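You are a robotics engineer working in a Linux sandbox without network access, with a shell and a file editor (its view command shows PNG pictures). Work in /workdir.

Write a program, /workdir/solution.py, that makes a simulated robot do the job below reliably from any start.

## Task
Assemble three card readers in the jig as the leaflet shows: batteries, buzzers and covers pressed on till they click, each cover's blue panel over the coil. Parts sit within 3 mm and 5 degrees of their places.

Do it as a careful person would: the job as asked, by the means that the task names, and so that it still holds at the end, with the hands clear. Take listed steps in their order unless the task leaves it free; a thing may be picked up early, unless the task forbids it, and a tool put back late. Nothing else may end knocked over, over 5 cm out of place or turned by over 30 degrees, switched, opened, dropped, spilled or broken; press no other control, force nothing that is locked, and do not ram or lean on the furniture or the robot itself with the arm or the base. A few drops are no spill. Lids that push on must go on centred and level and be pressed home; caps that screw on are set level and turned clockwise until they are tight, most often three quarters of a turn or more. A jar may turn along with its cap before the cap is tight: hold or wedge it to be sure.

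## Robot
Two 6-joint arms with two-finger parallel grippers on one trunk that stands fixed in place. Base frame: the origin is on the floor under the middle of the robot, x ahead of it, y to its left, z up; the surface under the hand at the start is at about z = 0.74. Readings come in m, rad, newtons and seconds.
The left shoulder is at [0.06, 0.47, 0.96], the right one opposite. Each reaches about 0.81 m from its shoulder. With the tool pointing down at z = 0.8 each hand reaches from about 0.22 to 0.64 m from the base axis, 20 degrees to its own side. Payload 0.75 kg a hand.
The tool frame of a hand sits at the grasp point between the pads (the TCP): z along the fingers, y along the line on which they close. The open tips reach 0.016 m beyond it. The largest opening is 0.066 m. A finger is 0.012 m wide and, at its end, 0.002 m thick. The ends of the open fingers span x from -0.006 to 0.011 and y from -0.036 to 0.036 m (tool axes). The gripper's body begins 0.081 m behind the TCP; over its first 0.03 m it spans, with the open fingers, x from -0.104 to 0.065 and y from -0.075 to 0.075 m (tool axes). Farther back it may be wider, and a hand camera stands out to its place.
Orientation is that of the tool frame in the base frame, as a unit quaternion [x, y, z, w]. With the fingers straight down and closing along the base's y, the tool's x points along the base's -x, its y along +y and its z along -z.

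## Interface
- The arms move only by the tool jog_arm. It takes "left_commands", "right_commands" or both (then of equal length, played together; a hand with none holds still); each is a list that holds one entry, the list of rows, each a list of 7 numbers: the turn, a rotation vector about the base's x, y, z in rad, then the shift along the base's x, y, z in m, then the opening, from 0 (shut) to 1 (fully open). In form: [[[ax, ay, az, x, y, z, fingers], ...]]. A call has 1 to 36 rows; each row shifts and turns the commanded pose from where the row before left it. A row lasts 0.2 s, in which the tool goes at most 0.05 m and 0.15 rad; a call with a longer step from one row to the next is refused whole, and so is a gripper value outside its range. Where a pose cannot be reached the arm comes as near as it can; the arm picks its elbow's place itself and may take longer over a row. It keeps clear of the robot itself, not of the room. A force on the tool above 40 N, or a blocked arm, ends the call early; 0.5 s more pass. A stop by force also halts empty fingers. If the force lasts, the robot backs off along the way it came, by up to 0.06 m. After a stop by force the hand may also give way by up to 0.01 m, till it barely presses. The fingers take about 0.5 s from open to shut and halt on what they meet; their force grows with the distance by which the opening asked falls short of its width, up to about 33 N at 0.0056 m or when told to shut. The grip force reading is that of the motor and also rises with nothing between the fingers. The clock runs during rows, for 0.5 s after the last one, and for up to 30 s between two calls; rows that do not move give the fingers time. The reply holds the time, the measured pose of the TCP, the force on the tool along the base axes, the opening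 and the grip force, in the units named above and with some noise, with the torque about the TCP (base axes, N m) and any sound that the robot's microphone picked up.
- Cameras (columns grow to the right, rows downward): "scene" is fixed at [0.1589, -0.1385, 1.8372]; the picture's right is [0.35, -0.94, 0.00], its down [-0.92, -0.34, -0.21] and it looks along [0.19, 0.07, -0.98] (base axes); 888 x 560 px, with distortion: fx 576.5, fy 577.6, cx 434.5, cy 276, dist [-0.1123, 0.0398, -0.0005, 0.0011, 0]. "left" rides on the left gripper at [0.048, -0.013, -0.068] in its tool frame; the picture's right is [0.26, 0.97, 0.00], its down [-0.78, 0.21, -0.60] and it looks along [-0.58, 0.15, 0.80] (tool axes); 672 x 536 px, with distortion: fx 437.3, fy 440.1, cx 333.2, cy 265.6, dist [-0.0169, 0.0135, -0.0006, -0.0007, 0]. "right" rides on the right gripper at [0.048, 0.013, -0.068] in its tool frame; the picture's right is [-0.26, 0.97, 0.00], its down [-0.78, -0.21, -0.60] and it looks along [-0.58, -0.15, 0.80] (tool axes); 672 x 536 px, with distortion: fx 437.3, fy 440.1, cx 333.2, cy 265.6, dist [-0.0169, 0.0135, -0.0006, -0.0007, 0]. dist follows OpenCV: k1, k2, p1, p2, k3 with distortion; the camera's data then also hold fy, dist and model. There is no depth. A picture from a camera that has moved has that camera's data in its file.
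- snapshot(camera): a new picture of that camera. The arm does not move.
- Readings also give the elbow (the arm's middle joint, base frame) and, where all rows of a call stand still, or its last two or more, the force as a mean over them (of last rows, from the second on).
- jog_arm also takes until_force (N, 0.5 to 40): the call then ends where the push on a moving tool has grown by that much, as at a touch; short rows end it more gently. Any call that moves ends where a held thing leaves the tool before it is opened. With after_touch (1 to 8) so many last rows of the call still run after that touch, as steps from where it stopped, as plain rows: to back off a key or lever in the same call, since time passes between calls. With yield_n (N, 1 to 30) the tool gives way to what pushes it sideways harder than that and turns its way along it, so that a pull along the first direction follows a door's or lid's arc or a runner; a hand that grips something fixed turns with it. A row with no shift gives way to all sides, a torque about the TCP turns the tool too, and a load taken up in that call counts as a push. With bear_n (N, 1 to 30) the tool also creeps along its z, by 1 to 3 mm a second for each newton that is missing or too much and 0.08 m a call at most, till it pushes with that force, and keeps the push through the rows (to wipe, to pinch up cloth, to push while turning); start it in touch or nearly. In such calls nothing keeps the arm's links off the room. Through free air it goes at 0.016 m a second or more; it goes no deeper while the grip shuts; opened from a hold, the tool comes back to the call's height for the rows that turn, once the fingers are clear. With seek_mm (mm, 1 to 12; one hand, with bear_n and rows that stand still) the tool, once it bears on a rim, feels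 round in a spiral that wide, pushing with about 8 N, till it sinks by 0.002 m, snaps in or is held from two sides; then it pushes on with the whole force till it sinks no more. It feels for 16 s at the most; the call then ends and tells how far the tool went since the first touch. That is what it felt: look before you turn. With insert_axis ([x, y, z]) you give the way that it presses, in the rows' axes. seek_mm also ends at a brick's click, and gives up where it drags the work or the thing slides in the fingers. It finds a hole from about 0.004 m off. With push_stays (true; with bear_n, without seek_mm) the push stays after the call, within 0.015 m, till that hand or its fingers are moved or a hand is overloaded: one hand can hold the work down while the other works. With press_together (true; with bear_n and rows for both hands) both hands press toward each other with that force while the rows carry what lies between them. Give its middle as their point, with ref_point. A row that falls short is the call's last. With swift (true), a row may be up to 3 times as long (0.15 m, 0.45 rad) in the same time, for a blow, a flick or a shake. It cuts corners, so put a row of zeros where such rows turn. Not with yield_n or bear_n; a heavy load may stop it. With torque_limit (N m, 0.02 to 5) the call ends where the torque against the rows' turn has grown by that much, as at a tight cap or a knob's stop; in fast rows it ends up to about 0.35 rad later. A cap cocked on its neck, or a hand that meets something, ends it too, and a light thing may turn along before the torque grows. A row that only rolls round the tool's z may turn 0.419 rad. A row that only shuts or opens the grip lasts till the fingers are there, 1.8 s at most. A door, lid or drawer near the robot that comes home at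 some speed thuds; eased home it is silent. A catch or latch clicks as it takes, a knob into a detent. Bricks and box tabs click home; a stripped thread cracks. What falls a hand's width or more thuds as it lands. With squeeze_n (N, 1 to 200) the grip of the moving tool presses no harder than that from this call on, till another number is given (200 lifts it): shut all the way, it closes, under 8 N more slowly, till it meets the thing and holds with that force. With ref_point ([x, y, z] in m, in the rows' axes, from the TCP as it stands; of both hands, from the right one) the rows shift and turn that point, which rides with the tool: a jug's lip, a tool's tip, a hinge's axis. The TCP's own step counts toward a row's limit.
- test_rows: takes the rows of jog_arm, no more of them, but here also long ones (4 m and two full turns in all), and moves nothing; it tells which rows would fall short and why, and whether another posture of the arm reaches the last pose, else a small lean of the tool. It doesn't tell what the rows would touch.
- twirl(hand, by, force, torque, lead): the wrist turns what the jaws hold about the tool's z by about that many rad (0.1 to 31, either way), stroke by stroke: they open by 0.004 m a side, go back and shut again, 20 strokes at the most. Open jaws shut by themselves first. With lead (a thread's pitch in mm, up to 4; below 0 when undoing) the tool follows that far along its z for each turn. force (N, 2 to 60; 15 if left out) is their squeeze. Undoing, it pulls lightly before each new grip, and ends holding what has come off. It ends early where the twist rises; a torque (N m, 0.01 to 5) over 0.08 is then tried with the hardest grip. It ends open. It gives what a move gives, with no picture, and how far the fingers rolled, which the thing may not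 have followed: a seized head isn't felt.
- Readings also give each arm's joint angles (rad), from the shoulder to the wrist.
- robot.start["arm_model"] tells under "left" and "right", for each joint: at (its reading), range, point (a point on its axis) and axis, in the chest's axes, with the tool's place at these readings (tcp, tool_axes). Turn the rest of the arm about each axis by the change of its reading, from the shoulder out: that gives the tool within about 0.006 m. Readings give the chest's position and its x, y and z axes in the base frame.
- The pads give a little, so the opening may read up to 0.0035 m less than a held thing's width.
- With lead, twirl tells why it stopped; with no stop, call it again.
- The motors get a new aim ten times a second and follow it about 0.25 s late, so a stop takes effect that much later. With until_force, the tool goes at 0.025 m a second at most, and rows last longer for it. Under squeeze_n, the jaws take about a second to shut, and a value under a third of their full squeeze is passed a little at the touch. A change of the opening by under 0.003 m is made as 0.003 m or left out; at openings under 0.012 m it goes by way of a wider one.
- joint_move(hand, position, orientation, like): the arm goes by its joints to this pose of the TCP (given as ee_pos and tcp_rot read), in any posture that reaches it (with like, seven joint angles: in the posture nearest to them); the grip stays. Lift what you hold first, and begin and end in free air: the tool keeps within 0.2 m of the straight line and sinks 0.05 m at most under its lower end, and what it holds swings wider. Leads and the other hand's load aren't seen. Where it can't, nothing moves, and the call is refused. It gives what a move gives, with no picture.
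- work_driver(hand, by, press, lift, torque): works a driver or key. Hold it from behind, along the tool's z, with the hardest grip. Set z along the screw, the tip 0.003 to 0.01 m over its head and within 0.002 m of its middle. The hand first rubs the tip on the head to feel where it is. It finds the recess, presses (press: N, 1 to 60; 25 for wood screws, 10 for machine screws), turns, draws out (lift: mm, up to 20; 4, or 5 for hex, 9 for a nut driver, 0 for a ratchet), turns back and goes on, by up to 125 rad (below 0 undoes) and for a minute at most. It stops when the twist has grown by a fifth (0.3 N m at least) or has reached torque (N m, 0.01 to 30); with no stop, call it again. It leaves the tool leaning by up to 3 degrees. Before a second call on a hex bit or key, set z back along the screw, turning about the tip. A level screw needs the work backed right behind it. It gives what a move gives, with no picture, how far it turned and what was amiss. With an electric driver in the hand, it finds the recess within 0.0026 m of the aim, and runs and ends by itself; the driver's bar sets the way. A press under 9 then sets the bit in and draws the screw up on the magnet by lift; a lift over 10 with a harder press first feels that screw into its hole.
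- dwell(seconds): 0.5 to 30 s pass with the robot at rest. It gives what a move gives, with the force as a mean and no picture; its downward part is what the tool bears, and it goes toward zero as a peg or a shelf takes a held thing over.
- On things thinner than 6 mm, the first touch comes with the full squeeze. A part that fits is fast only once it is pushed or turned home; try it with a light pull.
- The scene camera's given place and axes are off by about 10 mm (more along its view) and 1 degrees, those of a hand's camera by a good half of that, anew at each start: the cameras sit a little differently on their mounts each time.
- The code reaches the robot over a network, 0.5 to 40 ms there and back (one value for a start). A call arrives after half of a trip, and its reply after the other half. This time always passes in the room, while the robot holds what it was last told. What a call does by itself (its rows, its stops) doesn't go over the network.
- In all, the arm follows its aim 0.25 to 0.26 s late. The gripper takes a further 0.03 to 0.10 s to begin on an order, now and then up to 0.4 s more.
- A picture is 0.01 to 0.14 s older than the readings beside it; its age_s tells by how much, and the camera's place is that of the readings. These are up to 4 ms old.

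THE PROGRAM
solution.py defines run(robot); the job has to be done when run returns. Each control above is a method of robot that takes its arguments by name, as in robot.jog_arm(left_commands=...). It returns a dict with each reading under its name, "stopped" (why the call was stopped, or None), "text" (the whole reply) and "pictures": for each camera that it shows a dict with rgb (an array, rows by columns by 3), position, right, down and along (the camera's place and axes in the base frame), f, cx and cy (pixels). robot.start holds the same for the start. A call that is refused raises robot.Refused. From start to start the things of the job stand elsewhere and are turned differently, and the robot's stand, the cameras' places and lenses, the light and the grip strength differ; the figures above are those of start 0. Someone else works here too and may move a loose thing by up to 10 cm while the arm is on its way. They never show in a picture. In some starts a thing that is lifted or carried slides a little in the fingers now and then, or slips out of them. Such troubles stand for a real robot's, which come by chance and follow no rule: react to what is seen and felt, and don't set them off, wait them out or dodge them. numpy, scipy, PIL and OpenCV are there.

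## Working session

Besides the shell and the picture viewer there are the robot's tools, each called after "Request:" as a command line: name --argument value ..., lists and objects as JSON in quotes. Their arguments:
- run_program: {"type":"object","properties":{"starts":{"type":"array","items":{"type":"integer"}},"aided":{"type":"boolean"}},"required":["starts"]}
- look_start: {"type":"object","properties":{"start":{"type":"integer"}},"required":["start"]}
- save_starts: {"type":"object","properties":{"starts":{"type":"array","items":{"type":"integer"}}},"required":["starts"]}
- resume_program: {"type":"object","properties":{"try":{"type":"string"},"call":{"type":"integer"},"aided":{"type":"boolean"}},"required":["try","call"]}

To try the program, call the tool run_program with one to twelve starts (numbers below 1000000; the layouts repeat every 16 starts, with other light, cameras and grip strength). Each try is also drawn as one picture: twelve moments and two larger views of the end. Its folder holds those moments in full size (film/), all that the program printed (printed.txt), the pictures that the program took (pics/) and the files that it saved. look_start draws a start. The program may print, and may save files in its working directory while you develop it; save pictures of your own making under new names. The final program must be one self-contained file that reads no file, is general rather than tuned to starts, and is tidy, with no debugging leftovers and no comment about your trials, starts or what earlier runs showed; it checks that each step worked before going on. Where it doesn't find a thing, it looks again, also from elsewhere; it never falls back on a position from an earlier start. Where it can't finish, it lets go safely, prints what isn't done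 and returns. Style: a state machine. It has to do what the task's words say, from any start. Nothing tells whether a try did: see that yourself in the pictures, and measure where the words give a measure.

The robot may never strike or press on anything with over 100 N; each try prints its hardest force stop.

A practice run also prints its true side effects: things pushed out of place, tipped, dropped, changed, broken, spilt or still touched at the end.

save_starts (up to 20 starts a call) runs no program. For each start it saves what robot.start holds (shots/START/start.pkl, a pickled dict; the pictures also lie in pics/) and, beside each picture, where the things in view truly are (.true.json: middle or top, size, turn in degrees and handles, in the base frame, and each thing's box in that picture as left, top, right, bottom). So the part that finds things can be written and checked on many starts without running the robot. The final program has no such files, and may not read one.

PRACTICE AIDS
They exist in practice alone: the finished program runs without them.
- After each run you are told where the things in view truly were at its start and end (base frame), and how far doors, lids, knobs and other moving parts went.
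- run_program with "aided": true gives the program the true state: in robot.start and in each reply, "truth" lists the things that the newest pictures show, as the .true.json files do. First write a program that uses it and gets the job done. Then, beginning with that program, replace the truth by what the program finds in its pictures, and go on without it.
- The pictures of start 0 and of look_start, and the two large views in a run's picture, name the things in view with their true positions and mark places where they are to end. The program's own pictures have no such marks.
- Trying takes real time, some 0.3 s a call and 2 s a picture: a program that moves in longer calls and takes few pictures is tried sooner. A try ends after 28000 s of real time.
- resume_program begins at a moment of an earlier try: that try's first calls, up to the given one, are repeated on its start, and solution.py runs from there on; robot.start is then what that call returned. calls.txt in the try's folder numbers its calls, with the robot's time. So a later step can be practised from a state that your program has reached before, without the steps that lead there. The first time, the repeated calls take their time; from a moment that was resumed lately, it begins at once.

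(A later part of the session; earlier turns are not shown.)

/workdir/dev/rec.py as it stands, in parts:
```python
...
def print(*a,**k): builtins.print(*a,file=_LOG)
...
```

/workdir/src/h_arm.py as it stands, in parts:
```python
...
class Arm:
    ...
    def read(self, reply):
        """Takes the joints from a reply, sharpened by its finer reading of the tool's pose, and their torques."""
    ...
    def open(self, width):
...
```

```bash
cd /workdir && export OMP_NUM_THREADS=1 OPENBLAS_NUM_THREADS=1; python3 dev/m2.py '025*' 2>&1 | sed -E 's/ +/ /g; s/\[ /[/g' | grep -v -E "^ (shoulder|wrist)"; python3 dev/m6.py '025*'; python3 - <<'EOF'
import glob,re,numpy as np
V={0:[],1:[]}
for f in sorted(glob.glob('/workdir/runs/025*/log.txt')):
    L=open(f).read().splitlines()
    num=lambda l:np.array(l[l.index('[')+1:l.index(']')].split(),float)
    for i,l in enumerate(L):
        if 'variant' in l:
            h=[x for x in L[i:i+8] if 'held #' in x]
            if h: V[int(l.split()[1])].append(abs(num(h[0])[4]))
for k,v in V.items(): print(k,len(v),sorted(np.round(v,1).tolist())[::-1])
EOF
```

```text
GRIP 224
 elbow 0.65-0.75 n3 calls 19.0 p90 21 err 1.6 p90 1.9 max 2.0 stalls 0
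 elbow 0.75-0.90 n15 calls 15.7 p90 19 err 1.6 p90 2.9 max 3.4 stalls 0
 elbow 0.90-1.10 n28 calls 15.9 p90 19 err 1.3 p90 1.8 max 3.5 stalls 0
 elbow 1.10-1.40 n46 calls 15.0 p90 20 err 1.0 p90 2.1 max 3.3 stalls 0
 elbow 1.40-1.80 n68 calls 15.6 p90 19 err 1.1 p90 2.1 max 2.6 stalls 0
 elbow 1.80-2.20 n48 calls 16.1 p90 19 err 0.7 p90 1.4 max 1.9 stalls 0
 elbow 2.20-3.00 n16 calls 20.2 p90 24 err 1.8 p90 4.1 max 5.9 stalls 0
INSERT 176
 elbow 0.65-0.75 n20 calls 28.6 p90 51 err 1.3 p90 2.5 max 5.1 stalls 3
 elbow 0.75-0.90 n63 calls 20.0 p90 28 err 1.0 p90 1.6 max 2.5 stalls 1
 elbow 0.90-1.10 n49 calls 19.4 p90 23 err 0.9 p90 1.5 max 2.5 stalls 1
 elbow 1.10-1.40 n34 calls 18.4 p90 22 err 0.9 p90 1.5 max 1.7 stalls 0
 elbow 1.40-1.80 n10 calls 18.8 p90 21 err 0.8 p90 1.3 max 1.5 stalls 0
025_start147 91 INSERT chas [-0.91, 1.13, 0.68, 0.33, 1.16, -0.96] calls 69 stalls 1 [-0.3 -0.4 -1.6] INSPECT
025_start147 337 INSERT boar [-0.93, 1.12, 0.74, 0.62, 1.0, -1.12] calls 57 stalls 0 [-0.3 -0.3 -1.2] INSPECT
025_start147 696 INSERT buzz [-0.75, 1.0, 0.85, 0.05, 1.33, -1.48] calls 41 stalls 0 [-0.4 0.4 -2.2] INSPECT
025_start148 328 INSERT boar [0.66, 1.05, 0.79, -0.22, 1.13, -2.39] calls 45 stalls 1 [-1. -0.6 -2. ] INSPECT
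025_start149 259 INSERT boar [-0.95, 1.15, 0.69, 0.63, 1.03, -1.14] calls 44 stalls 1 [0.1 0.2 -1.8] INSPECT
025_start154 259 GRIP boar [-0.89, 0.34, 2.31, 0.82, 0.41, -1.66] calls 20 stalls 0 [-2.1 3.4 -0.5] BRING
025_start155 595 INSERT batt [0.66, 1.08, 0.74, 0.31, 1.08, 2.1] calls 34 stalls 0 [-3.1 -2.9 -3.2] INSPECT
025_start156 22 GRIP chas [-0.59, 0.43, 2.21, 0.66, 0.52, 1.25] calls 24 stalls 0 [-3.5 2.5 -0.1] BRING
025_start156 297 INSERT boar [-0.9, 1.08, 0.73, 0.22, 1.15, -1.07] calls 50 stalls 1 [0.1 0.6 -1.7] INSPECT
025_start157 241 GRIP boar [-0.66, 0.36, 2.28, 0.7, 0.31, 1.83] calls 20 stalls 0 [-4.7 3.5 -0.2] BRING
025_start158 372 INSERT boar [-0.9, 1.19, 0.68, 0.78, 0.82, -1.34] calls 25 stalls 0 [-1.1 5. -3.4] INSPECT
025_start158 598 INSERT buzz [0.56, 0.91, 1.05, -0.07, 1.21, 0.25] calls 36 stalls 1 [-0.8 -0.9 -1.7] INSPECT
378 264
first mean [ 0.44  0.38  0.85  0.05 -0.08 -0.01] sd [1.09 1.10 2.06 0.23 0.22 0.18]
later mean [ 0.22  0.20  0.60  0.05 -0.13  0.02] sd [1.02 1.00 2.08 0.25 0.24 0.16]
prev gain [-0.06 -0.11 -0.05  0.49  0.57  0.25] rms [1.05 1.02 2.16 0.26 0.27 0.16] -> [1.04 1.01 2.16 0.22 0.22 0.16]
mean gain [-0.07 -0.11 -0.07  0.57  0.61  0.30] rms [1.05 1.02 2.16 0.26 0.27 0.16] -> [1.04 1.01 2.16 0.21 0.22 0.16]
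n>=2 82 gain [-0.28 -0.30 -0.31  0.74  0.78  0.39] rms [1.13 1.12 2.52 0.29 0.31 0.15] -> [1.10 1.09 2.46 0.23 0.21 0.14]
0 25 [2.4, 2.0, 1.3, 1.3, 1.2, 1.2, 0.9, 0.9, 0.8, 0.8, 0.8, 0.7, 0.6, 0.4, 0.3, 0.3, 0.3, 0.2, 0.2, 0.2, 0.1, 0.1, 0.1, 0.1, 0.0]
1 28 [2.3, 1.6, 1.6, 1.4, 1.3, 1.2, 1.2, 1.0, 0.8, 0.7, 0.7, 0.7, 0.7, 0.5, 0.4, 0.4, 0.4, 0.3, 0.2, 0.2, 0.2, 0.2, 0.2, 0.2, 0.1, 0.1, 0.0, 0.0]
```

```bash
cd /workdir && ./pl 025_start150 | grep -B9 -A12 "has turned" | cut -c1-150 | grep -v -E "^ (line|open)" | head -70; ./pl 025_start158 | grep -B45 -A3 "does not sit" | cut -c1-150
```

```text
 lower 2 h-1.0 [0.4 0.7 1.0 0.3 -0.4 -0.1]
 lower 6 h0.8 [0.2 -0.1 -0.8 0.2 -0.3 -0.1]
 held #203 q0.78 n1831 s0 [0.1 -0.3 0.1 0.4 0.1 -0.0]
 look #203 r: chas q0.78 s0, boar q0.73 s1
[#203 260s] BRING 
[#204 263s] INSERT 
 unseen #205 chas(458,-180)
insert: the chassis has turned in the fingers
[#205 263s] RECOVER 
[#207 266s] PUT_ASIDE 
[#208 273s] SET_DOWN 
 held #209 q0.69 n1676 s3 [-0.0 -0.2 -6.9 -1.6 0.2 -0.1]
 look #209 r: chas q0.69 s3, cove q0.83 s1
 lower 2 h-0.4 [0.7 -0.2 0.4 -0.1 -0.1 -0.0]
 lower 4 h0.5 [-0.6 -0.4 -0.5 -0.2 0.1 0.0]
 look #220 r: chas q0.75 s1, cove q0.95 s1, cove q0.92 s1
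[#220 284s] PREVIEW 
 look #222 r: jig q0.86 s1, chas q0.69 s0
--
 look #224 r: chas q0.78 s1, cove q0.82 s0
[#224 294s] GRIP 
 lower 4 h-0.9 [2.3 1.5 0.9 0.1 -0.4 -0.1]
 lower 2 h0.4 [0.3 -0.4 -0.4 0.1 -0.1 -0.5]
 lower 6 h0.6 [1.2 -0.1 -0.6 0.1 -0.3 -0.3]
 unseen #243 chas(471,-279)
grip: the chassis has turned in the fingers
[#243 310s] RECOVER 
[#245 313s] PUT_ASIDE 
[#246 318s] SET_DOWN 
 held #247 q0.73 n1881 s0 [-0.0 0.3 -0.1 -0.3 -0.2 -0.0]
 look #247 r: chas q0.73 s0
 lower 2 h-0.2 [0.7 0.1 0.2 0.2 -0.3 0.1]
 lower 4 h1.2 [0.5 -0.1 -1.3 0.1 -0.0 -0.1]
 look #258 r: chas q0.80 s1, buzz q0.99 s0
[#258 330s] PREVIEW 
 look #260 r: jig q0.86 s2, chas q0.75 s0
--
 lower 1 h-0.1 [0.8 0.0 0.1 -0.2 -0.3 0.1]
 lower 6 h0.6 [0.3 -0.0 -0.6 -0.2 -0.4 0.1]
 held #734 q0.93 n469 s1 [-0.0 -0.8 -0.3 -0.2 0.0 0.0]
 look #734 r: cove q0.93 s1
[#734 855s] BRING 
[#736 864s] INSERT 
 unseen #737 cove(456,-88)
insert: the cover has turned in the fingers
[#737 864s] RECOVER 
[#739 867s] PUT_ASIDE 
[#740 870s] SET_DOWN 
 held #741 q0.96 n461 s0 [-0.0 0.1 -1.4 0.3 0.2 -0.2]
 look #741 r: cove q0.96 s0, cove q0.94 s1
 lower 2 h0.7 [0.4 -0.2 -0.7 0.1 -0.3 -0.0]
 lower 5 h1.7 [-0.8 -0.5 -1.8 0.0 -0.1 0.0]
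 look #753 r: cove q1.00 s0, cove q1.00 s0, cove q0.93 s0
[#753 881s] PREVIEW 
 unseen #755 batt(428,-166)
 look #327 r: boar q0.66 s0
[#327 430s] BRING 
[#329 440s] INSERT 
 look #330 r: jig q0.87 s0, chas q0.59 s3, chas q0.85 s1, boar q0.90 s1
 line [2.5 0.3 2.7 0.2 -0.1 -0.1]
 lower 1 h-1.7 [2.3 0.6 1.7 0.3 -0.2 -0.0]
 look #335 r: jig q0.83 s0, chas q0.63 s1, boar q0.82 s1
 line [-0.5 0.4 1.0 0.2 0.1 -0.2]
 lower 2 h0.0 [-0.4 0.5 -0.0 0.2 0.1 0.0]
 lower 6 h1.3 [-0.3 -0.8 -1.3 0.1 -0.1 0.0]
 line [-0.8 -0.7 -3.2 0.1 0.1 0.0]
[#347 457s] INSPECT 
 look #348 r: chas q0.69 s2, boar q0.97 s0, jig q0.84 s0, chas q0.79 s1, boar q0.86 s0
 offset [-0.5 0.5 0.5 -0.4 -0.7 0.0]
[#348 457s] APPROACH left boar(417,154) pitch 45 -> nest 0 cost 11.4
 look #351 l: boar q0.78 s3
[#351 470s] GRIP 
 line [1.1 1.5 0.3 0.1 0.1 0.2]
 lower 3 h-0.4 [-0.4 0.6 0.4 0.0 -0.1 0.0]
 line [0.5 -1.0 0.3 -0.1 -0.0 -0.1]
 lower 2 h0.4 [-0.5 0.5 -0.4 -0.1 -0.0 -0.2]
 lower 5 h-0.0 [-0.2 0.6 0.0 0.1 -0.1 -0.2]
 variant 0
 open 0.0 -> 40.8
 line [0.1 -1.1 1.7 0.1 -0.0 0.1]
 held #371 q0.68 n735 s1 [-0.3 0.7 -0.3 -0.2 0.2 0.9]
 look #371 l: boar q0.68 s1
[#371 486s] BRING 
[#372 490s] INSERT 
 look #373 l: 
 line [2.6 -1.0 7.7 -0.4 -0.5 0.0]
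 lower 1 h0.1 [1.7 -1.3 -0.1 -0.4 -0.6 -0.0]
 line [1.0 -0.0 -0.1 0.0 -0.2 0.0]
 lower 1 h-0.7 [1.0 -1.1 0.7 -0.3 -0.5 -0.0]
 look #381 l: jig q0.60 s1
 line [0.7 -0.2 -0.8 -0.2 -0.3 0.2]
 lower 1 h-0.8 [-0.1 -1.9 0.8 -0.4 -0.5 0.1]
 line [-2.6 1.1 -4.7 0.2 0.1 0.1]
 lower 1 h0.3 [-0.5 1.3 -0.3 -0.3 -0.3 0.2]
 lower 10 h3.5 [-1.1 5.0 -3.4 0.4 -0.2 0.0]
 line [0.1 -1.1 2.0 -0.0 -0.3 -0.2]
[#399 515s] INSPECT 
 unseen #400 chas(563,5)
 look #400 l: boar q0.75 s3
 offset [5.0 0.1 3.9 -0.0 -11.5 0.5]
inspect: the board of reader 1 does not sit in its place
[#400 515s] RECOVER 
 look #406 l: leaf q0.91 s1
[#406 520s] APPROACH left boar(586,-0) pitch 50 -> nest 0 cost 15.2
```

```bash
cd /workdir; ls; wc -l src/*.py; cat build.py; cat src/k_job.py
```

```text
build.py
dev
pf
pics
pl
runs
shots
solution.py
src
src_021
src_022
src_024
start0
v
   100 src/a_geo.py
   134 src/b_shape.py
    94 src/c_parts.py
   137 src/d_view.py
    60 src/e_kin.py
   149 src/f_find.py
   213 src/g_fit.py
   279 src/h_arm.py
   396 src/i_world.py
   489 src/j_plan.py
   479 src/k_job.py
  2530 total
import glob,sys,re,pickle,base64,zlib
src=''.join(open(f).read() for f in sorted(glob.glob('/workdir/src/*.py')))
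if 'final' not in sys.argv:
    job=src[src.index('    # States'):]
    names=[n for n in re.findall(r'    def (\w+)\(self\):',job)]
    src+='\nSTATES_DEV=%r\nRESUME=None\n'%names+open('/workdir/dev/rec.py').read()
    for a in sys.argv[1:]:
        if a.startswith('resume='):
            run,n,state=a[7:].split(':'); d=pickle.load(open(f'/workdir/runs/{run}/log.pkl','rb'))
            e=[e for e in d['log'] if e['n']==int(n)][0]
            src+='\nRESUME=(%r,%r,%r)\n'%(base64.b64encode(zlib.compress(e['dump'])),int(n)-1,state)
        else: src+='\n'+open(a).read()
open('/workdir/solution.py','w').write(src)
compile(src,'s','exec'); print('built',len(src.splitlines()),'lines')


# ----------------------------------------------------------------- the job

CLICKING = ('battery', 'buzzer', 'cover')
SEAT_PLACES = {'board': (0, 22, 12.2), 'battery': (-12.5, -30.1, 8.9), 'buzzer': (12.5, -32.05, 8.9),
               'cover': (0, 0, 8.9)}
RIMS = {'chassis': 6 * MM, 'board': 5.8 * MM, 'battery': 5 * MM, 'buzzer': 5.2 * MM, 'cover': 9.1 * MM}
PRESS_FORCES = {'chassis': (6,), 'board': (6,), 'battery': (4, 7, 10, 13, 16, 2, 8, 12, 16),
                'buzzer': (4, 7, 10, 13, 16, 2, 8, 12, 16), 'cover': (7, 12, 16, 20, 24)}
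MOST_PRESSES, MOST_SEARCHES, MOST_TROUBLES = 3, 5, 25


class Seat:
    """The place of one part: a nest of the jig, or a place in that nest's chassis."""

    def __init__(self, world, kind, nest, chassis=None):
        self.world, self.kind, self.nest, self.chassis = world, kind, nest, chassis
        place = SEAT_PLACES[kind] if chassis else ((nest - 1) * NEST_PITCH, 0, PAD_TOP)
        self.place, self.part, self.done = frame(np.array(place) * MM), None, False
        self.presses, self.misses = 0, 0

    def __str__(self):
        return f'the {self.kind} of reader {self.nest + 1}'

    @property
    def base(self):
        return self.chassis.part if self.chassis else self.world.jig

    @property
    def pose(self):
        return self.base.pose @ self.place

    def like(self, pose):
        """Of the poses at which a part sits here, the one nearest to this pose."""
        yaw = yaw_of(inv(self.pose) @ pose)
        return self.pose @ frame(rotation=rot_z(yaw - wrap(yaw, 2 * np.pi / SYMMETRY[self.kind])))

    def offset(self, pose):
        """How far a part at this pose is from its place: sideways, in height, in tilt and in turn."""
        six = six_of(inv(self.like(pose)) @ pose)
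        return norm(six[:2]), six[2], norm(six[3:5]), abs(six[5]) * (self.kind != 'buzzer')

    def takes(self, pose):
        """Whether a part at this pose needs no more than a push."""
        side, _, tilt, turn = self.offset(pose)
        return side < 2.5 * MM and turn < 4.5 * DEG and tilt < 45 * DEG


class Job:
    """The state machine. Each state is a method that returns the next one."""

    def __init__(self, robot):
        self.robot, self.world = robot, World(robot)
        self.planner = Planner(self.world)
        nests = [Seat(self.world, 'chassis', nest) for nest in range(READERS)]
        self.seats = nests + [Seat(self.world, kind, nest.nest, nest) for kind in ORDER[1:] for nest in nests]
        self.move, self.searches, self.troubles = None, 0, 0

    def run(self):
        state = self.take_bearings
        while state:
            try:
                state = state()
            except (Trouble, ValueError, cv2.error) as trouble:
                print(f'{state.__name__}: {trouble}')
                self.troubles += 1
                if state == self.abandon:
                    state = self.report
                else:
                    state = self.recover if self.troubles < MOST_TROUBLES + 3 else self.abandon

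    # Getting about

    def go(self, arm, goal):
        if not arm.in_step:
            arm.sync()
        arm.parked, arm.miss = False, np.zeros(3)
        arm.follow(self.planner.route(arm, goal), rest=2)

    def park(self, arm):
        if not arm.parked:
            self.go(arm, frame([0.28, 0.47 * arm.side, 0.97], hand_down()))
            arm.parked = True

    def travel(self, arm, goal):
        for other in self.world.arms:
            if other is not arm:
                self.park(other)
        self.go(arm, goal)

    def rise(self, arm, height=HOVER):
        arm.line(shifted(arm.pose, height * UP), rest=2)

    def look_out(self, arms, weights):
        arm, pose = self.planner.lookout(arms, weights)
        arm.grip = 1.0
        self.travel(arm, pose)
        return self.world.look(arm)

    def look_round(self):
        self.look_out(self.world.arms, self.world.unseen).review().discover()

    def look_closely(self, arm, part):
        arm.grip = 1.0
        tool = self.planner.press_tool(arm, part)[0]
        poses = [shifted(tool, (1 - share) * HOVER * UP) @ frame(share * np.array([0.008, 0, -HOVER - 0.005]))
                 for share in (1, 0.5, 0)]
        self.travel(arm, next((pose for pose in poses if arm.reaches(pose)), poses[-1]))
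        return self.world.look(arm)

    def look_holding(self, place):
        """Checks the held part and the things round a place."""
        arm = self.move.arm
        if arm.width < self.move.grasp.width / 2:
            raise Trouble(f'the {arm.held.kind} left the fingers')
        sight = self.world.look(arm)
        if not sight.check_hold():
            raise Trouble(f'the {arm.held.kind} has turned in the fingers')
        return sight.review(place[:3, 3], 0.08)

    def check_bearings(self, seen):
        if not seen & {self.world.jig, self.move.seat.base}:
            self.world.oriented = False
            raise Trouble(f'the place for {self.move.seat} does not show')

    def let_go(self, pose, spread, parent=None):
        arm = self.move.arm
        arm.open(self.planner.release_opening(arm, self.move.grasp.width))
        for _ in range(2):
            if arm.squeeze > 1.5:
                arm.open(arm.width + 5 * MM)
        arm.held.put(pose, spread, parent)
        arm.held = None
        self.rise(arm)

    def centre_board(self, arm, grasp):
        self.variant = getattr(self, 'variant', int(arm.value[0] * 1e6)) + 1
        print('    variant', self.variant % 2)
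        if self.variant % 2:
            arm.open(0)
            arm.open(grasp.width + 3 * MM)
        else:
            arm.open(grasp.width + 1.0 * MM)

    def touch(self, arm, part):
        """Sets the shut fingertips on top of a part. Returns the point of the tool that touches."""
        tool, point = self.planner.press_tool(arm, part)
        if tool is None:
            raise Trouble(f'no room to press on the {part.kind}')
        arm.grip = 0.0
        self.travel(arm, shifted(tool, 20 * MM * UP))
        arm.open(0)
        arm.line_up(tool, point, MM, 5 * MM)
        arm.lower(shifted(tool, -5 * MM * UP), point, 2 * MM, 5 * MM)
        return point

    # States

    def take_bearings(self):
        """A part can be mistaken for its neighbour, so each arm finds the jig before it looks at any."""
        world = self.world
        world.start_anew()
        for arm in world.arms[::-1]:
            for _ in range(5):
                sight = self.look_out([arm], norm(world.cells - world.jig.pose[:2, 3]) < 0.16)
                if sight.find_jig():
                    break
            else:
                raise Trouble(f'the {arm.name} hand does not find the jig')
            sight.review().discover()
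        world.oriented = True
        return self.survey

    def survey(self):
        for number in range(12):
            if number < 4 or self.world.missing():
                self.look_round()
        return self.choose

    def find_leaflet(self):
        """The lines printed on the leaflet look like its edges, so its ends are found from the bare bench."""
        world = self.world
        for end in (1, -1, 1, -1):
            shifts = world.leaflet_shifts()
            if np.ptp(shifts) > 0.045:
                world.wonder(carry(world.behind_jig(shifts.mean()), [0.23 * end, -0.03, 0]), 0.04)
                self.look_round()
        world.leaflet.put(world.behind_jig(world.leaflet_shifts().mean()), spread_of((12, 14, 0.5), (0.7, 0.2, 3)))
        return self.choose

    def choose(self):
        world, waiting = self.world, [seat for seat in self.seats if not seat.done]
        if not waiting or self.troubles >= MOST_TROUBLES:
            return self.finish
        if not world.oriented:
            return self.take_bearings
        if world.leaflet.doubt > LEAFLET_FOUND:
            return self.find_leaflet
        world.tidy()
        kind = waiting[0].kind
        parts = world.loose(kind)
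        for part in parts:
            if part.fallen:
                self.move, part.fallen = Move(0, self.planner.arm_for(part), part), False
                return self.visit if self.move.arm else self.choose
        if not world.missing():
            self.searches = 0
        elif self.searches < MOST_SEARCHES or not parts:
            return self.search
        astray = [part for part in parts if part.pose[2, 3] > TABLE_Z + FOAM_HEIGHT + 4 * MM or not part.level]
        self.move = self.planner.next_move(astray or parts, [seat for seat in waiting if seat.kind == kind])
        if self.move is None:
            self.look_round()
            raise Trouble(f'no way to bring a {kind} to its place')
        if self.move.grasp is None:
            return self.drag
        return self.preview if self.move.seat and kind in LARGE else self.approach

    def search(self):
        self.searches += 1
        self.troubles += self.searches > MOST_SEARCHES
        self.look_round()
        return self.choose

    def visit(self):
        """Takes a close look at a part that fell. One that lies in an open seat is inspected there."""
        arm, place = self.move.arm, self.move.part.middle
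        self.troubles += 0.25
        sight = self.look_closely(arm, self.move.part)
        part = self.move.part = sight.reconsider(self.move.part)
        sight.discover(place, 0.13)
        if part is None or norm(part.middle - place) > 0.04:
            return self.choose
        part.fallen = False
        for seat in self.seats:
            if seat.kind == part.kind and not seat.done and seat.takes(part.pose):
                self.move.seat, seat.part, seat.presses, arm.clicked = seat, part, 0, False
                part.put(part.pose, spread_of(1, 2), seat.base)
                return self.inspect
        return self.choose

    def drag(self):
        arm, part, expected = self.move.arm, self.move.part, self.move.part.middle
        self.troubles += 1
        if part not in self.look_closely(arm, part).review(expected, 0.1).seen:
            return self.choose
        point = self.touch(arm, part)
        start, shift = arm.pose, (self.move.spot[:3, 3] - part.pose[:3, 3]) * [1, 1, 0]
        for share in np.linspace(0, 1, 6):
            arm.lean(arm.solve(shifted(start, share * shift)), point, -3 * UP)
        self.world.forget(part)
        self.rise(arm)
        arm.open(WIDEST)
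        self.world.look(arm).discover(expected, 0.15)
        return self.choose

    def preview(self):
        """A large part in the hand hides its seat, so the empty hand looks there first."""
        arm, part, grasp, seat = self.move.arm, self.move.part, self.move.grasp, self.move.seat
        tool = self.planner.seat_tool(arm, seat, grasp.held, grasp.width, [part])
        if tool is None:
            raise Trouble(f'something is in the way of {seat}')
        arm.grip = 1.0
        self.travel(arm, shifted(tool, HOVER * UP))
        self.check_bearings(self.world.look(arm).review(seat.pose[:3, 3], 0.08).seen)
        return self.approach if part in self.world.things else self.choose

    def approach(self):
        arm, part, grasp = self.move.arm, self.move.part, self.move.grasp
        arm.grip = min(1.0, (grasp.width + 12 * MM) / WIDEST)
        self.travel(arm, shifted(self.move.tool, HOVER * UP))
        expected = part.middle
        sight = self.world.look(arm).review(expected, 0.1)
        if part not in sight.seen and part in self.world.things:
            self.world.forget(part)
        sight.discover(expected, 0.13)
        if part not in sight.seen:
            self.troubles += 0.5
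            return self.choose
        opening = self.planner.grip_opening(self.move.tool, grasp.width, part, TIGHT)
        if opening is None or not arm.reaches(self.move.tool, 0.05):
            self.troubles += 0.25
            return self.choose
        arm.open(opening)
        return self.grip

    def grip(self):
        arm, part, grasp = self.move.arm, self.move.part, self.move.grasp
        tips = carry(self.move.tool, finger_points(grasp.width))[:, 2].min()
        top = min(part.shape.heights(part.pose).max() - tips, HOVER - 12 * MM)
        across = (part.pose @ self.move.turn @ grasp.held)[:3, 1]
        way = (UP - across[2] * across) / (1 - across[2] ** 2)
        part.failures += 1
        arm.line_up(shifted(self.move.tool, top * way), TIP, 2 * MM, 6 * MM)
        if not self.world.look(arm).measure(part, on_bench(part.pose, NUDGED)):
            raise Trouble(f'the {part.kind} is not under the hand')
        arm.line_up(shifted(self.move.tool, top * way), TIP, MM)
        if arm.lower(self.move.tool, TIP, 4 * MM, top / 2, way) > 2.5 * MM:
            raise Trouble(f'the fingers do not get down beside the {part.kind}')
        if part.kind == 'board':
            self.centre_board(arm, grasp)
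        arm.open(0)
        if not -4.5 * MM < arm.width - grasp.width < 2 * MM:
            raise Trouble(f'the fingers did not close on the {part.kind}')
        hold = frame((inv(arm.pose) @ part.pose)[:3, 3] * [1, 0, 1], inv(self.move.turn @ grasp.held)[:3, :3])
        part.put(arm.pose @ hold, between_fingers(hold, GRIPPED), arm)
        part.failures -= 1
        arm.held, arm.hold_picture = part, None
        self.rise(arm)
        self.look_holding(part.pose)
        return self.bring

    def bring(self):
        move = self.move
        arm, hold, width = move.arm, inv(move.part.value), move.grasp.width
        if move.seat:
            tool = self.planner.seat_tool(arm, move.seat, hold, width)
        else:
            tool = self.planner.best_tool(arm, move.part.kind, move.spot @ move.rest, hold,
                                          lambda tool: self.planner.opening(tool, width, [move.part]))
        if tool is None or self.troubles >= MOST_TROUBLES:
            return self.put_aside
        move.lie = move.seat and inv(move.seat.pose) @ tool @ move.part.value
        self.travel(arm, shifted(tool, HOVER * UP))
        return self.insert if move.seat else self.set_down

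    def put_aside(self):
        move = self.move
        move.part.failures += 1
        self.troubles += 0.5
        move.seat, move.spot = None, self.planner.spot_for(move.arm, move.grasp.width, move.rest)
        if move.spot is None:
            move.rest = move.part.shape.resting(move.part.pose[:3, :3])
            move.spot = self.planner.spot_for(move.arm, move.grasp.width, move.rest)
        if move.spot is None:
            raise Trouble(f'no room for the {move.part.kind} on the bench')
        self.travel(move.arm, shifted(move.spot @ move.rest @ inv(move.part.value), HOVER * UP))
        return self.set_down

    def set_down(self):
        arm, part, spot = self.move.arm, self.move.part, self.move.spot @ self.move.rest
        self.look_holding(spot).discover(spot[:3, 3], 0.13)
        tool = self.planner.best_tool(arm, part.kind, spot, inv(part.value),
                                      lambda tool: self.planner.opening(tool, self.move.grasp.width, [part]))
        if tool is None or self.planner.gap(carry(spot, hull_points(part.shape))) < 2 * MM:
            return self.put_aside
        point = part.value[:3, 3]
        arm.line_up(tool, point, 2 * MM, 5 * MM)
        if arm.lower(shifted(tool, -2 * MM * UP), point, 2 * MM) > 9 * MM:
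            self.world.bare[norm(self.world.cells - spot[:2, 3]) < part.shape.radius] = False
            self.rise(arm)
            return self.put_aside
        lying = frame([*part.pose[:2, 3], TABLE_Z], rot_z(yaw_of(part.pose)))
        self.let_go(lying, spread_of((3, 3, 0.3), (0.2, 0.2, 4)))
        if tilt_of(spot) > 5 * DEG:
            self.world.forget(part)
        self.world.look(arm).review(lying[:3, 3], 0.1).discover_fallen(part.kind)
        return self.choose

    def insert(self):
        arm, part, seat = self.move.arm, self.move.part, self.move.seat
        rim, lie, width, arm.clicked = RIMS[part.kind], self.move.lie, self.move.grasp.width, False

        def goal(height):
            return shifted(seat.pose @ lie @ inv(part.value), height * UP)

        for _ in range(3):
            seen = set()
            for tolerance, lead in ((1.5 * MM, 6.5 * MM), (0.6 * MM, 4 * MM)):
                seen |= self.look_holding(seat.pose).seen
                if not arm.reaches(goal(0), 0.015) or not self.planner.fits_seat(goal(0), width, (), -MM):
                    self.troubles += 0.25
                    return self.bring
                arm.line_up(goal(rim), part.value[:3, 3], tolerance, lead)
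            if part.kind not in LARGE:
                self.check_bearings(seen)
            if arm.lower(goal(-1.5 * MM), part.value[:3, 3], 2 * MM, rim + 1.5 * MM) < 4.6 * MM:
                if part.kind in ('battery', 'buzzer'):
                    arm.push_home(part.value[:3, 3], (7, 11, 14, 17))
                break
            self.look_holding(seat.pose)
            side, height, _, _ = seat.offset(part.pose)
            if side < 2.5 * MM and height - lie[2, 3] < 3.2 * MM:
                break
            seat.misses += 1
            if seat.misses % 3:
                self.rise(arm, 12 * MM)
        seat.part, seat.presses = part, 0
        self.let_go(seat.like(part.pose), spread_of(1.5, 2.5), seat.base)
        self.world.belief.loosen(seat.base, spread_of((0.3, 0.3, 0.1), (0.1, 0.1, 0.3)) * (seat.chassis is not None))
        return self.inspect

    def inspect(self):
        arm, seat = self.move.arm, self.move.seat
        part = seat.part
        for attempt in range(3):
            sight = self.world.look(arm)
            sight.measure(seat.base)
            if sight.measure(part, spread_of(5, 10)) or arm.clicked:
                break
            self.go(arm, shifted(arm.pose @ frame([-0.015, 0.02 * (-1) ** attempt, 0]), 0.02 * UP))
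        else:
            seat.part = None
            self.world.forget(part)
            raise Trouble(f'{seat} does not show in its place')
        sight.review(seat.pose[:3, 3], 0.08)
        (_, height, tilt, _), near = seat.offset(part.pose), seat.takes(part.pose)
        if arm.clicked if part.kind in CLICKING else near and height < 1.8 * MM and tilt < 4 * DEG:
            seat.done = True
            return self.choose
        if near and seat.presses < MOST_PRESSES:
            return self.press
        seat.part = None
        part.put(part.pose, spread_of(1, 2))
        raise Trouble(f'{seat} does not sit in its place')

    def press(self):
        arm, seat = self.move.arm, self.move.seat
        part, arm.clicked = seat.part, False
        seat.presses += 1
        point = self.touch(arm, part)
        if carry(inv(seat.pose) @ arm.pose, point)[2] < PRESS_POINTS[part.kind][2] * MM + 4.5 * MM:
            arm.push_home(point, PRESS_FORCES[part.kind])
        self.rise(arm)
        if arm.clicked:
            part.put(seat.like(part.pose), spread_of(0.5, 0.5), seat.base)
        else:
            self.world.belief.loosen(part, spread_of(1.5, 2.5))
        arm.open(WIDEST)
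        return self.inspect

    def recover(self):
        """Gets the hand into free air, finds out what it holds and takes up the work from there."""
        for arm in self.world.arms:
            if not arm.parked:
                self.planner.setbacks.append((arm, arm.pose))
            if not arm.parked and arm.pose[2, 3] < TABLE_Z + 0.09:
                if not arm.held:
                    arm.open(max(arm.width + 4 * MM, arm.grip * WIDEST))
                arm.in_step = False
                arm.jog([np.r_[0, 0, 0, 0.012 * UP]] * 4)
            if not arm.in_step:
                arm.sync()
        if self.move is None or self.move.arm is None:
            return self.choose
        arm, seat = self.move.arm, self.move.seat
        if arm.held and arm.width > self.move.grasp.width / 2:
            return self.put_aside
        if arm.held:
            self.world.forget(arm.held)
            arm.held = None
        arm.open(WIDEST)
        if seat and seat.part and not seat.done:
            return self.inspect
        self.world.look(arm).review().discover()
        return self.choose

    def abandon(self):
        """Sets down what a hand still holds, right where it is."""
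        for arm in self.world.arms:
            if arm.held:
                arm.sync()
                arm.lower(shifted(arm.pose, (TABLE_Z - arm.held.pose[2, 3]) * UP), TIP, 6 * MM)
                self.let_go(arm.held.pose, STEADY)
        return self.finish()

    def finish(self):
        for arm in self.world.arms:
            self.park(arm)
        return self.report

    def report(self):
        missing = [str(seat) for seat in self.seats if not seat.done]
        print('Not done: ' + ', '.join(missing) if missing else 'All three card readers are assembled.')


def run(robot):
    Job(robot).run()
```

```bash
cd /workdir; cat src/h_arm.py; cat dev/sub.py; cat pl pf
```

```text
# -------------------------------------------------------------------- arms

WIDEST = 0.066
TIP = np.array([3.5, 0, 16]) * MM

# A sinking arm draws in more finely than it reaches out, so it comes down at this slant from beyond its goal.
SLANT = 0.1

# Per joint: N m/rad; then in rad the reading less the aim in a forward turn, the play that friction leaves from there
# to a backward turn, without load and what the arm's weight adds, and how far the readings may be off.
STIFFNESS = np.array([43.0, 265.0, 227.0, 10.0, 37.0, 10.0])
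LAG = np.array([-2.5, 5.5, 0, -2.5, -4.5, -2]) * 1e-3
PLAY = np.array([4.5, 1.5, 15, 4.5, 6.5, 3.5]) * 1e-3
PLAY_BY_WEIGHT = np.array([0, 36, 0, 0, 0, 0]) * 1e-3
OFFSET_SPREAD = np.array([25, 10, 12, 60, 25, 25]) * 1e-3
MOUNT_SPREAD = spread_of(3, 0.2)
OFFSET_DRIFT = np.array([0.4, 0.4, 0.6, 0.8, 0.8, 0.8]) * 1e-3

# The joints whose torque shows how much of their play is open: the torque in a forward turn, and rad per N m.
FELT = [1, 2, 4]
FORWARD_TORQUE = np.array([-0.3, -0.8, -0.2])
TORQUE_BY_WEIGHT = np.array([-1.2, 0, 0])
GIVE = np.array([7.5, 8.8, 17]) * 1e-3

NUDGES = np.stack(np.meshgrid(*[np.arange(-14, 15) * 0.5 * MM] * 3), -1).reshape(-1, 3)
NUDGES = NUDGES[NUDGES[:, 2] < -0.7 * MM]


def weight_share(joints):
    """How much of its greatest torque the arm's weight puts on the shoulder."""
    return max(0.2, 0.62 * np.sin(joints[1] + UPPER_BEND) + 0.38 * np.sin(joints[1] + joints[2]))


def play_at(joints):
    return PLAY + PLAY_BY_WEIGHT * weight_share(joints)


def aim_for(joints, change):
    """The aim that brings the joints to rest here, against weight and friction, when they come by this change."""
    return joints - LAG - play_at(joints) * np.clip(0.5 - change / 0.0016, 0, 1)


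class Trouble(Exception):
    """A step did not work out."""


class Arm:
    """One arm with its camera. Its value in the belief is what the true joint angles differ from the readings."""

    def __init__(self, robot, name, belief):
        self.robot, self.name, self.belief = robot, name, belief
        self.side = 1 if name == 'left' else -1
        start = robot.start
        self.kinematics = Kinematics(np.add(start['arm_model'][name]['point'][1], start['chest position']))
        self.value, self.mount = np.zeros(6), Body(belief, frame(self.kinematics.shoulder), MOUNT_SPREAD)
        self.forget_errors()
        self.read(start)
        view = View(start['pictures'][name])
        self.camera = Body(belief, view.given, spread_of((5, 5, 10), 0.5), self)
        self.aim, self.sent, self.slack, self.grip, self.still = self.joints, self.joints, PLAY / 2, 1.0, 2
        self.held, self.hold_picture, self.clicked, self.miss = None, None, False, np.zeros(3)
        self.bench_colour, self.calibrated, self.parked, self.in_step = first_bench_colour(view), False, False, False

    def forget_errors(self):
        self.value = np.zeros(6)
        self.belief.reset(self, OFFSET_SPREAD)
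        self.mount.put(frame(self.kinematics.shoulder), MOUNT_SPREAD)

    def read(self, reply):
        """Takes the joints from a reply, sharpened by its finer reading of the tool's pose, and their torques."""
        self.width, self.squeeze = reply[f'{self.name}_gripper_width'], reply[f'{self.name}_grip_force']
        joints = np.array(reply[f'{self.name}_joint angles'])[JOINT_SLOTS] * JOINT_SIGNS[self.name]
        told = frame(reply[f'{self.name}_ee_pos'], Rotation.from_quat(reply[f'{self.name}_tcp_rot']).as_matrix())
        weights = np.repeat([6.0, 0.5], 3)
        rates = self.kinematics.jacobian(joints) * weights[:, None]
        error = pose_error(self.kinematics.tool(joints), told) * weights
        self.joints = joints + np.linalg.solve(rates.T @ rates + np.eye(6), rates.T @ error)
        rates, force = self.kinematics.jacobian(joints), reply[f'{self.name}_force']
        self.load = norm(force)
        torque = reply[f'{self.name}_torque'] - np.linalg.lstsq(rates[3:, 3:].T, rates[:3, 3:].T @ force, 0.05)[0]
        self.torques = (rates.T @ np.r_[force, torque])[FELT] - FORWARD_TORQUE - TORQUE_BY_WEIGHT * weight_share(joints)

    @property
    def borne(self):
        """The force with which something holds the sinking tool up."""
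        wrist = self.kinematics.links(self.joints)[1][3]
        return -self.torques[0] / norm((wrist - self.kinematics.shoulder)[:2])

    @property
    def outward(self):
        return rot_z(self.joints[0])[:, 0]

    @property
    def misplacement(self):
        return self.mount.value @ frame(-self.kinematics.shoulder)

    def tool(self, joints):
        return self.misplacement @ self.kinematics.tool(joints + self.value)

    def solve(self, poses):
        return self.kinematics.solve(inv(self.misplacement) @ poses) - self.value

    @property
    def pose(self):
        return self.tool(self.joints)

    def jacobian(self, point):
        return self.kinematics.jacobian(self.joints + self.value, point)

    def links(self, pose):
        rates = self.jacobian(pose[:3, 3])
        return [(self, np.vstack([pose[:3, :3].T @ rates[:3], pose[:3, :3].T @ rates[3:]]))] + self.mount.links(pose)

    def reaches(self, poses, slack=0.0):
        joints = self.solve(poses)
        return ((joints > JOINT_LOW - slack) & (joints < JOINT_HIGH + slack)).all(-1)

    def error(self, goal, point):
        """The shift of a point that rides with the tool, and the turn, that are left to a pose of the tool."""
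        return pose_error(self.pose @ frame(point), goal @ frame(point))

    def order(self, control, **arguments):
        """Calls the robot, and notes how far each aim must go forward before its joint follows."""
        before = self.joints
        try:
            reply = control(**arguments)
        except self.robot.Refused as refusal:
            self.in_step = False
            raise Trouble(f'the {self.name} arm refused a move: {refusal}')
        self.read(reply)
        self.clicked |= 'snap' in str(reply.get('heard'))
        moved, play = self.joints - before, play_at(self.joints)
        reckoned = np.clip(self.slack + moved - (self.aim - self.sent), 0, play)
        self.slack, self.sent = np.where(np.abs(moved) > 0.0008 + play / 10, play * (moved < 0), reckoned), self.aim
        self.slack[FELT] += np.where(np.abs(moved[FELT]) > 0.006, 0.2, 0.6) * (GIVE * self.torques - self.slack[FELT])
        self.slack = np.clip(self.slack, 0, play)
        self.belief.loosen(self, OFFSET_DRIFT * min(1.0, norm(moved)) ** 0.5)
        if reply['stopped'] or 'out of reach' in reply['text']:
            self.in_step = False
            raise Trouble(f'the {self.name} arm was stopped: {reply["stopped"] or "out of reach"}')

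    def jog(self, rows, rest=0):
        """Plays rows of turn and shift, then waits `rest` rows."""
        self.still, rows = rest + (0 if rows else self.still), rows + [np.zeros(6)] * rest
        for first in range(0, len(rows), 36):
            commands = [[[*map(float, row), self.grip] for row in rows[first:first + 36]]]
            self.order(self.robot.jog_arm, **{f'{self.name}_commands': commands})

    def sync(self):
        """Makes the robot's commanded pose known again, in free air."""
        self.aim, self.still = aim_for(np.clip(self.joints, JOINT_LOW, JOINT_HIGH), np.zeros(6)), 0
        pose = self.kinematics.tool(self.aim)
        self.order(self.robot.joint_move, hand=self.name, position=pose[:3, 3].tolist(),
                   orientation=Rotation.from_matrix(pose[:3, :3]).as_quat().tolist(),
                   like=np.insert(self.aim * JOINT_SIGNS[self.name], 2, 0).tolist())
        self.in_step = True

    def send(self, aims, rest=0, stride=0.04):
        """Moves the aim through these joint angles."""
        rows = []
        for aim in aims:
            aim = np.clip(aim, AIM_LOW, AIM_HIGH)
            whole = pose_error(self.kinematics.tool(self.aim), self.kinematics.tool(aim))
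            count = int(max(norm(whole[:3]) / stride, norm(whole[3:]) / 0.13, np.abs(aim - self.aim).max() / 0.12)) + 1
            while True:
                poses = [self.kinematics.tool(joints) for joints in np.linspace(self.aim, aim, count + 1)]
                steps = np.array([np.roll(pose_error(a, b), 3) for a, b in zip(poses, poses[1:])])
                if norm(steps[:, :3]).max() < 0.145 and norm(steps[:, 3:]).max() < 0.047:
                    break
                count += 1 + count // 8
            rows, self.aim = rows + list(steps), aim
        self.jog(rows, rest)

    def follow(self, path, rest=1, stride=0.04):
        """Goes through a list of joint angles."""
        changes = np.diff([self.joints, *path], axis=0)
        self.send([aim_for(joints, change) for joints, change in zip(path, changes)], rest, stride)

    def line(self, goal, rest=1):
        """Goes straight to a pose close by, to within some millimetres."""
        start, error = self.pose, pose_error(self.pose, goal)
        shares = np.linspace(0, 1, int(norm(error[:3]) / 0.012) + 2)[1:]
        poses = [frame(start[:3, 3] + k * error[:3], spin(k * error[3:]) @ start[:3, :3]) for k in shares]
        self.follow(list(self.solve(np.array(poses))), rest, stride=0.02)

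    def slide(self, shift):
        """Shifts the aim without a turn, which the robot follows more finely than any other move."""
        self.aim = self.kinematics.solve(shifted(self.kinematics.tool(self.aim), shift))
        self.jog([np.r_[0, 0, 0, shift]])

    def nudge(self, error, point, room):
        """Makes the one small downward slide that undoes most of an error, given the joints that friction holds.

        The tool may sink by `room`. Shoulder and elbow are kept ready to go on, for taking up play turns the hand."""
        changes = NUDGES @ np.linalg.inv(self.kinematics.jacobian(self.aim))[:, :3].T
        turns = np.clip(0, changes - self.slack, changes - self.slack + play_at(self.joints))
        moves, slack = turns @ self.jacobian(carry(self.pose, point)).T, self.slack - changes + turns
        misses = (error * [1, 1, 1, 0.5, 0.5, 0.5] - moves) * [1, 1, 0.45, 0.02, 0.02, 0.05]
        costs = np.c_[misses, np.maximum(-moves[:, 2] - room, 0), slack[:, 1:3] * [0.06, 0.035], 0.04 * changes]
        barred = ((self.aim + changes < AIM_LOW) | (self.aim + changes > AIM_HIGH)).any(1)
        if barred.all():
            raise Trouble(f'the {self.name} arm cannot sink any further')
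        self.slide(NUDGES[np.argmin(norm(costs) + barred)])

    def lower(self, goal, point, stride, meet=0.0, way=UP):
        """Sinks in small steps to a pose, or till the tool rests on something. Returns the height left.

        It steers a point that rides with the tool onto the line `way` over the pose, to meet it at that height."""
        stalls, error = 0, self.error(goal, point)
        for _ in range(30):
            height = -error[2]
            if height < 0.8 * MM:
                break
            drop = np.clip(height / 2, np.clip(height, 1.2 * MM, 2 * MM), stride)
            error[:2] += (height - drop) * way[:2]
            outward = error[:3] @ self.outward
            wanted = np.clip(outward + SLANT * max(height - drop - meet, 0), -0.45 * drop, 0.3 * drop)
            error[:3] += (wanted - outward) * self.outward
            error *= not stalls
            error[2] = -drop
            self.nudge(error, point, min(height, 1.5 * stride) + 0.4 * MM)
            error = self.error(goal, point)
            stalls = stalls + 1 if height + error[2] < 0.3 * drop and self.borne > 1.5 else 0
            if stalls >= 2 or self.borne > 5:
                self.slide(np.clip(self.borne - 1, 1.2, 6) * MM * UP)
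                break
        return -error[2]

    def line_up(self, goal, point, tolerance, lead=4 * MM):
        """Comes down to `lead` over a pose in free air, on course to bring a point of the tool this close to it.

        It starts anew from above when it is off course, or when the elbow has too much play open to steer.
        The arm misses its start much alike each time that it comes to one place, so that is made up for."""
        way = UP + SLANT * self.outward
        for attempt in range(5):
            error, allowed = self.error(goal, point), tolerance * (1 + attempt / 5)
            height = -error[2]
            astray = abs(error[:3] @ self.outward + SLANT * height) > allowed + 0.14 * max(height, 0)
            astray |= attempt == 0 and self.slack[2] > 0.009
            if astray or norm(error[3:] * [0.025, 0.025, 0.055]) > allowed or not MM < height < lead + 18 * MM:
                start = shifted(goal, (lead + 4 * MM) * way)
                self.line(shifted(start, self.miss + 11 * MM * way), rest=0)
                self.line(shifted(start, self.miss))
                self.miss = np.clip(self.miss + 0.6 * self.error(start, point)[:3], -4 * MM, 6 * MM)
            elif height < lead + MM and norm(error[:2]) < allowed + 1.5 * MM:
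                break
            if self.lower(shifted(goal, min(lead, -self.error(goal, point)[2] - MM) * way), point, 5 * MM) > 1.5 * MM:
                break

    def lean(self, joints, point, force):
        """Pushes with a point of the tool, which rests on something at these joint angles.

        The shoulder works against its friction; the other joints are left where theirs holds them best."""
        torque = self.kinematics.jacobian(joints + self.value, carry(self.pose, point))[:3].T @ force
        self.send([aim_for(joints, np.eye(6)[1] * torque * 0.002) + torque / STIFFNESS], rest=1, stride=0.006)

    def push_home(self, point, forces):
        """Pushes down harder and harder till a snap is heard, and then eases off.

        A small part tips under a push that drifts, so each drift is met with a force the other way."""
        joints, start, aside = self.joints, carry(self.pose, point), np.zeros(3)
        for force in forces:
            self.lean(joints, point, aside - force * UP)
            drift = carry(self.pose, point) - start
            if self.clicked or self.load > 33 or norm(drift) > 5 * MM:
                break
            aside[:2] = np.clip(aside[:2] - 0.6 * drift[:2] / MM, -3, 3)
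        self.lean(joints, point, np.zeros(3))

    def open(self, width):
        grip = float(np.clip(width / WIDEST, 0, 1))
        if grip != self.grip:
            self.grip = grip
            self.jog([], rest=1)
        for _ in range(2):
            if grip > 0 and abs(self.width - grip * WIDEST) > 2.5 * MM:
                self.jog([], rest=2)
def sub(f,a,b):
    f='/workdir/'+f; s=open(f).read(); assert a in s,(f,a); open(f,'w').write(s.replace(a,b,1))
def between(f,a,b,new):
    """replace from the start of a up to the start of b"""
    f='/workdir/'+f; s=open(f).read(); i=s.index(a); j=s.index(b,i+1) if b else len(s); open(f,'w').write(s[:i]+new+s[j:])
#!/bin/bash
# pl RUN : printed log without noise
f=$(ls -d /workdir/runs/$1)/log.txt; [ -f $f ] || f=$(dirname $f)/printed.txt
sed -E "s/,? ?'stops so far[^']*'//" $f | grep -v -E '^    #[0-9]+ None \[\]' | sed -E 's/ +/ /g; s/\[ /[/g; s/ cpu[0-9]+//'
#!/bin/bash
# pf RUN pattern [n] : log from the last line matching the pattern, without motion lines
./pl $1 | grep -v -E '^ (line|lower|lean|open)' | awk -v p="$2" '$0~p{n=NR} {a[NR]=$0} END{for(i=n-2;i<=NR;i++)print a[i]}' | head -${3:-40} | cut -c1-170
```

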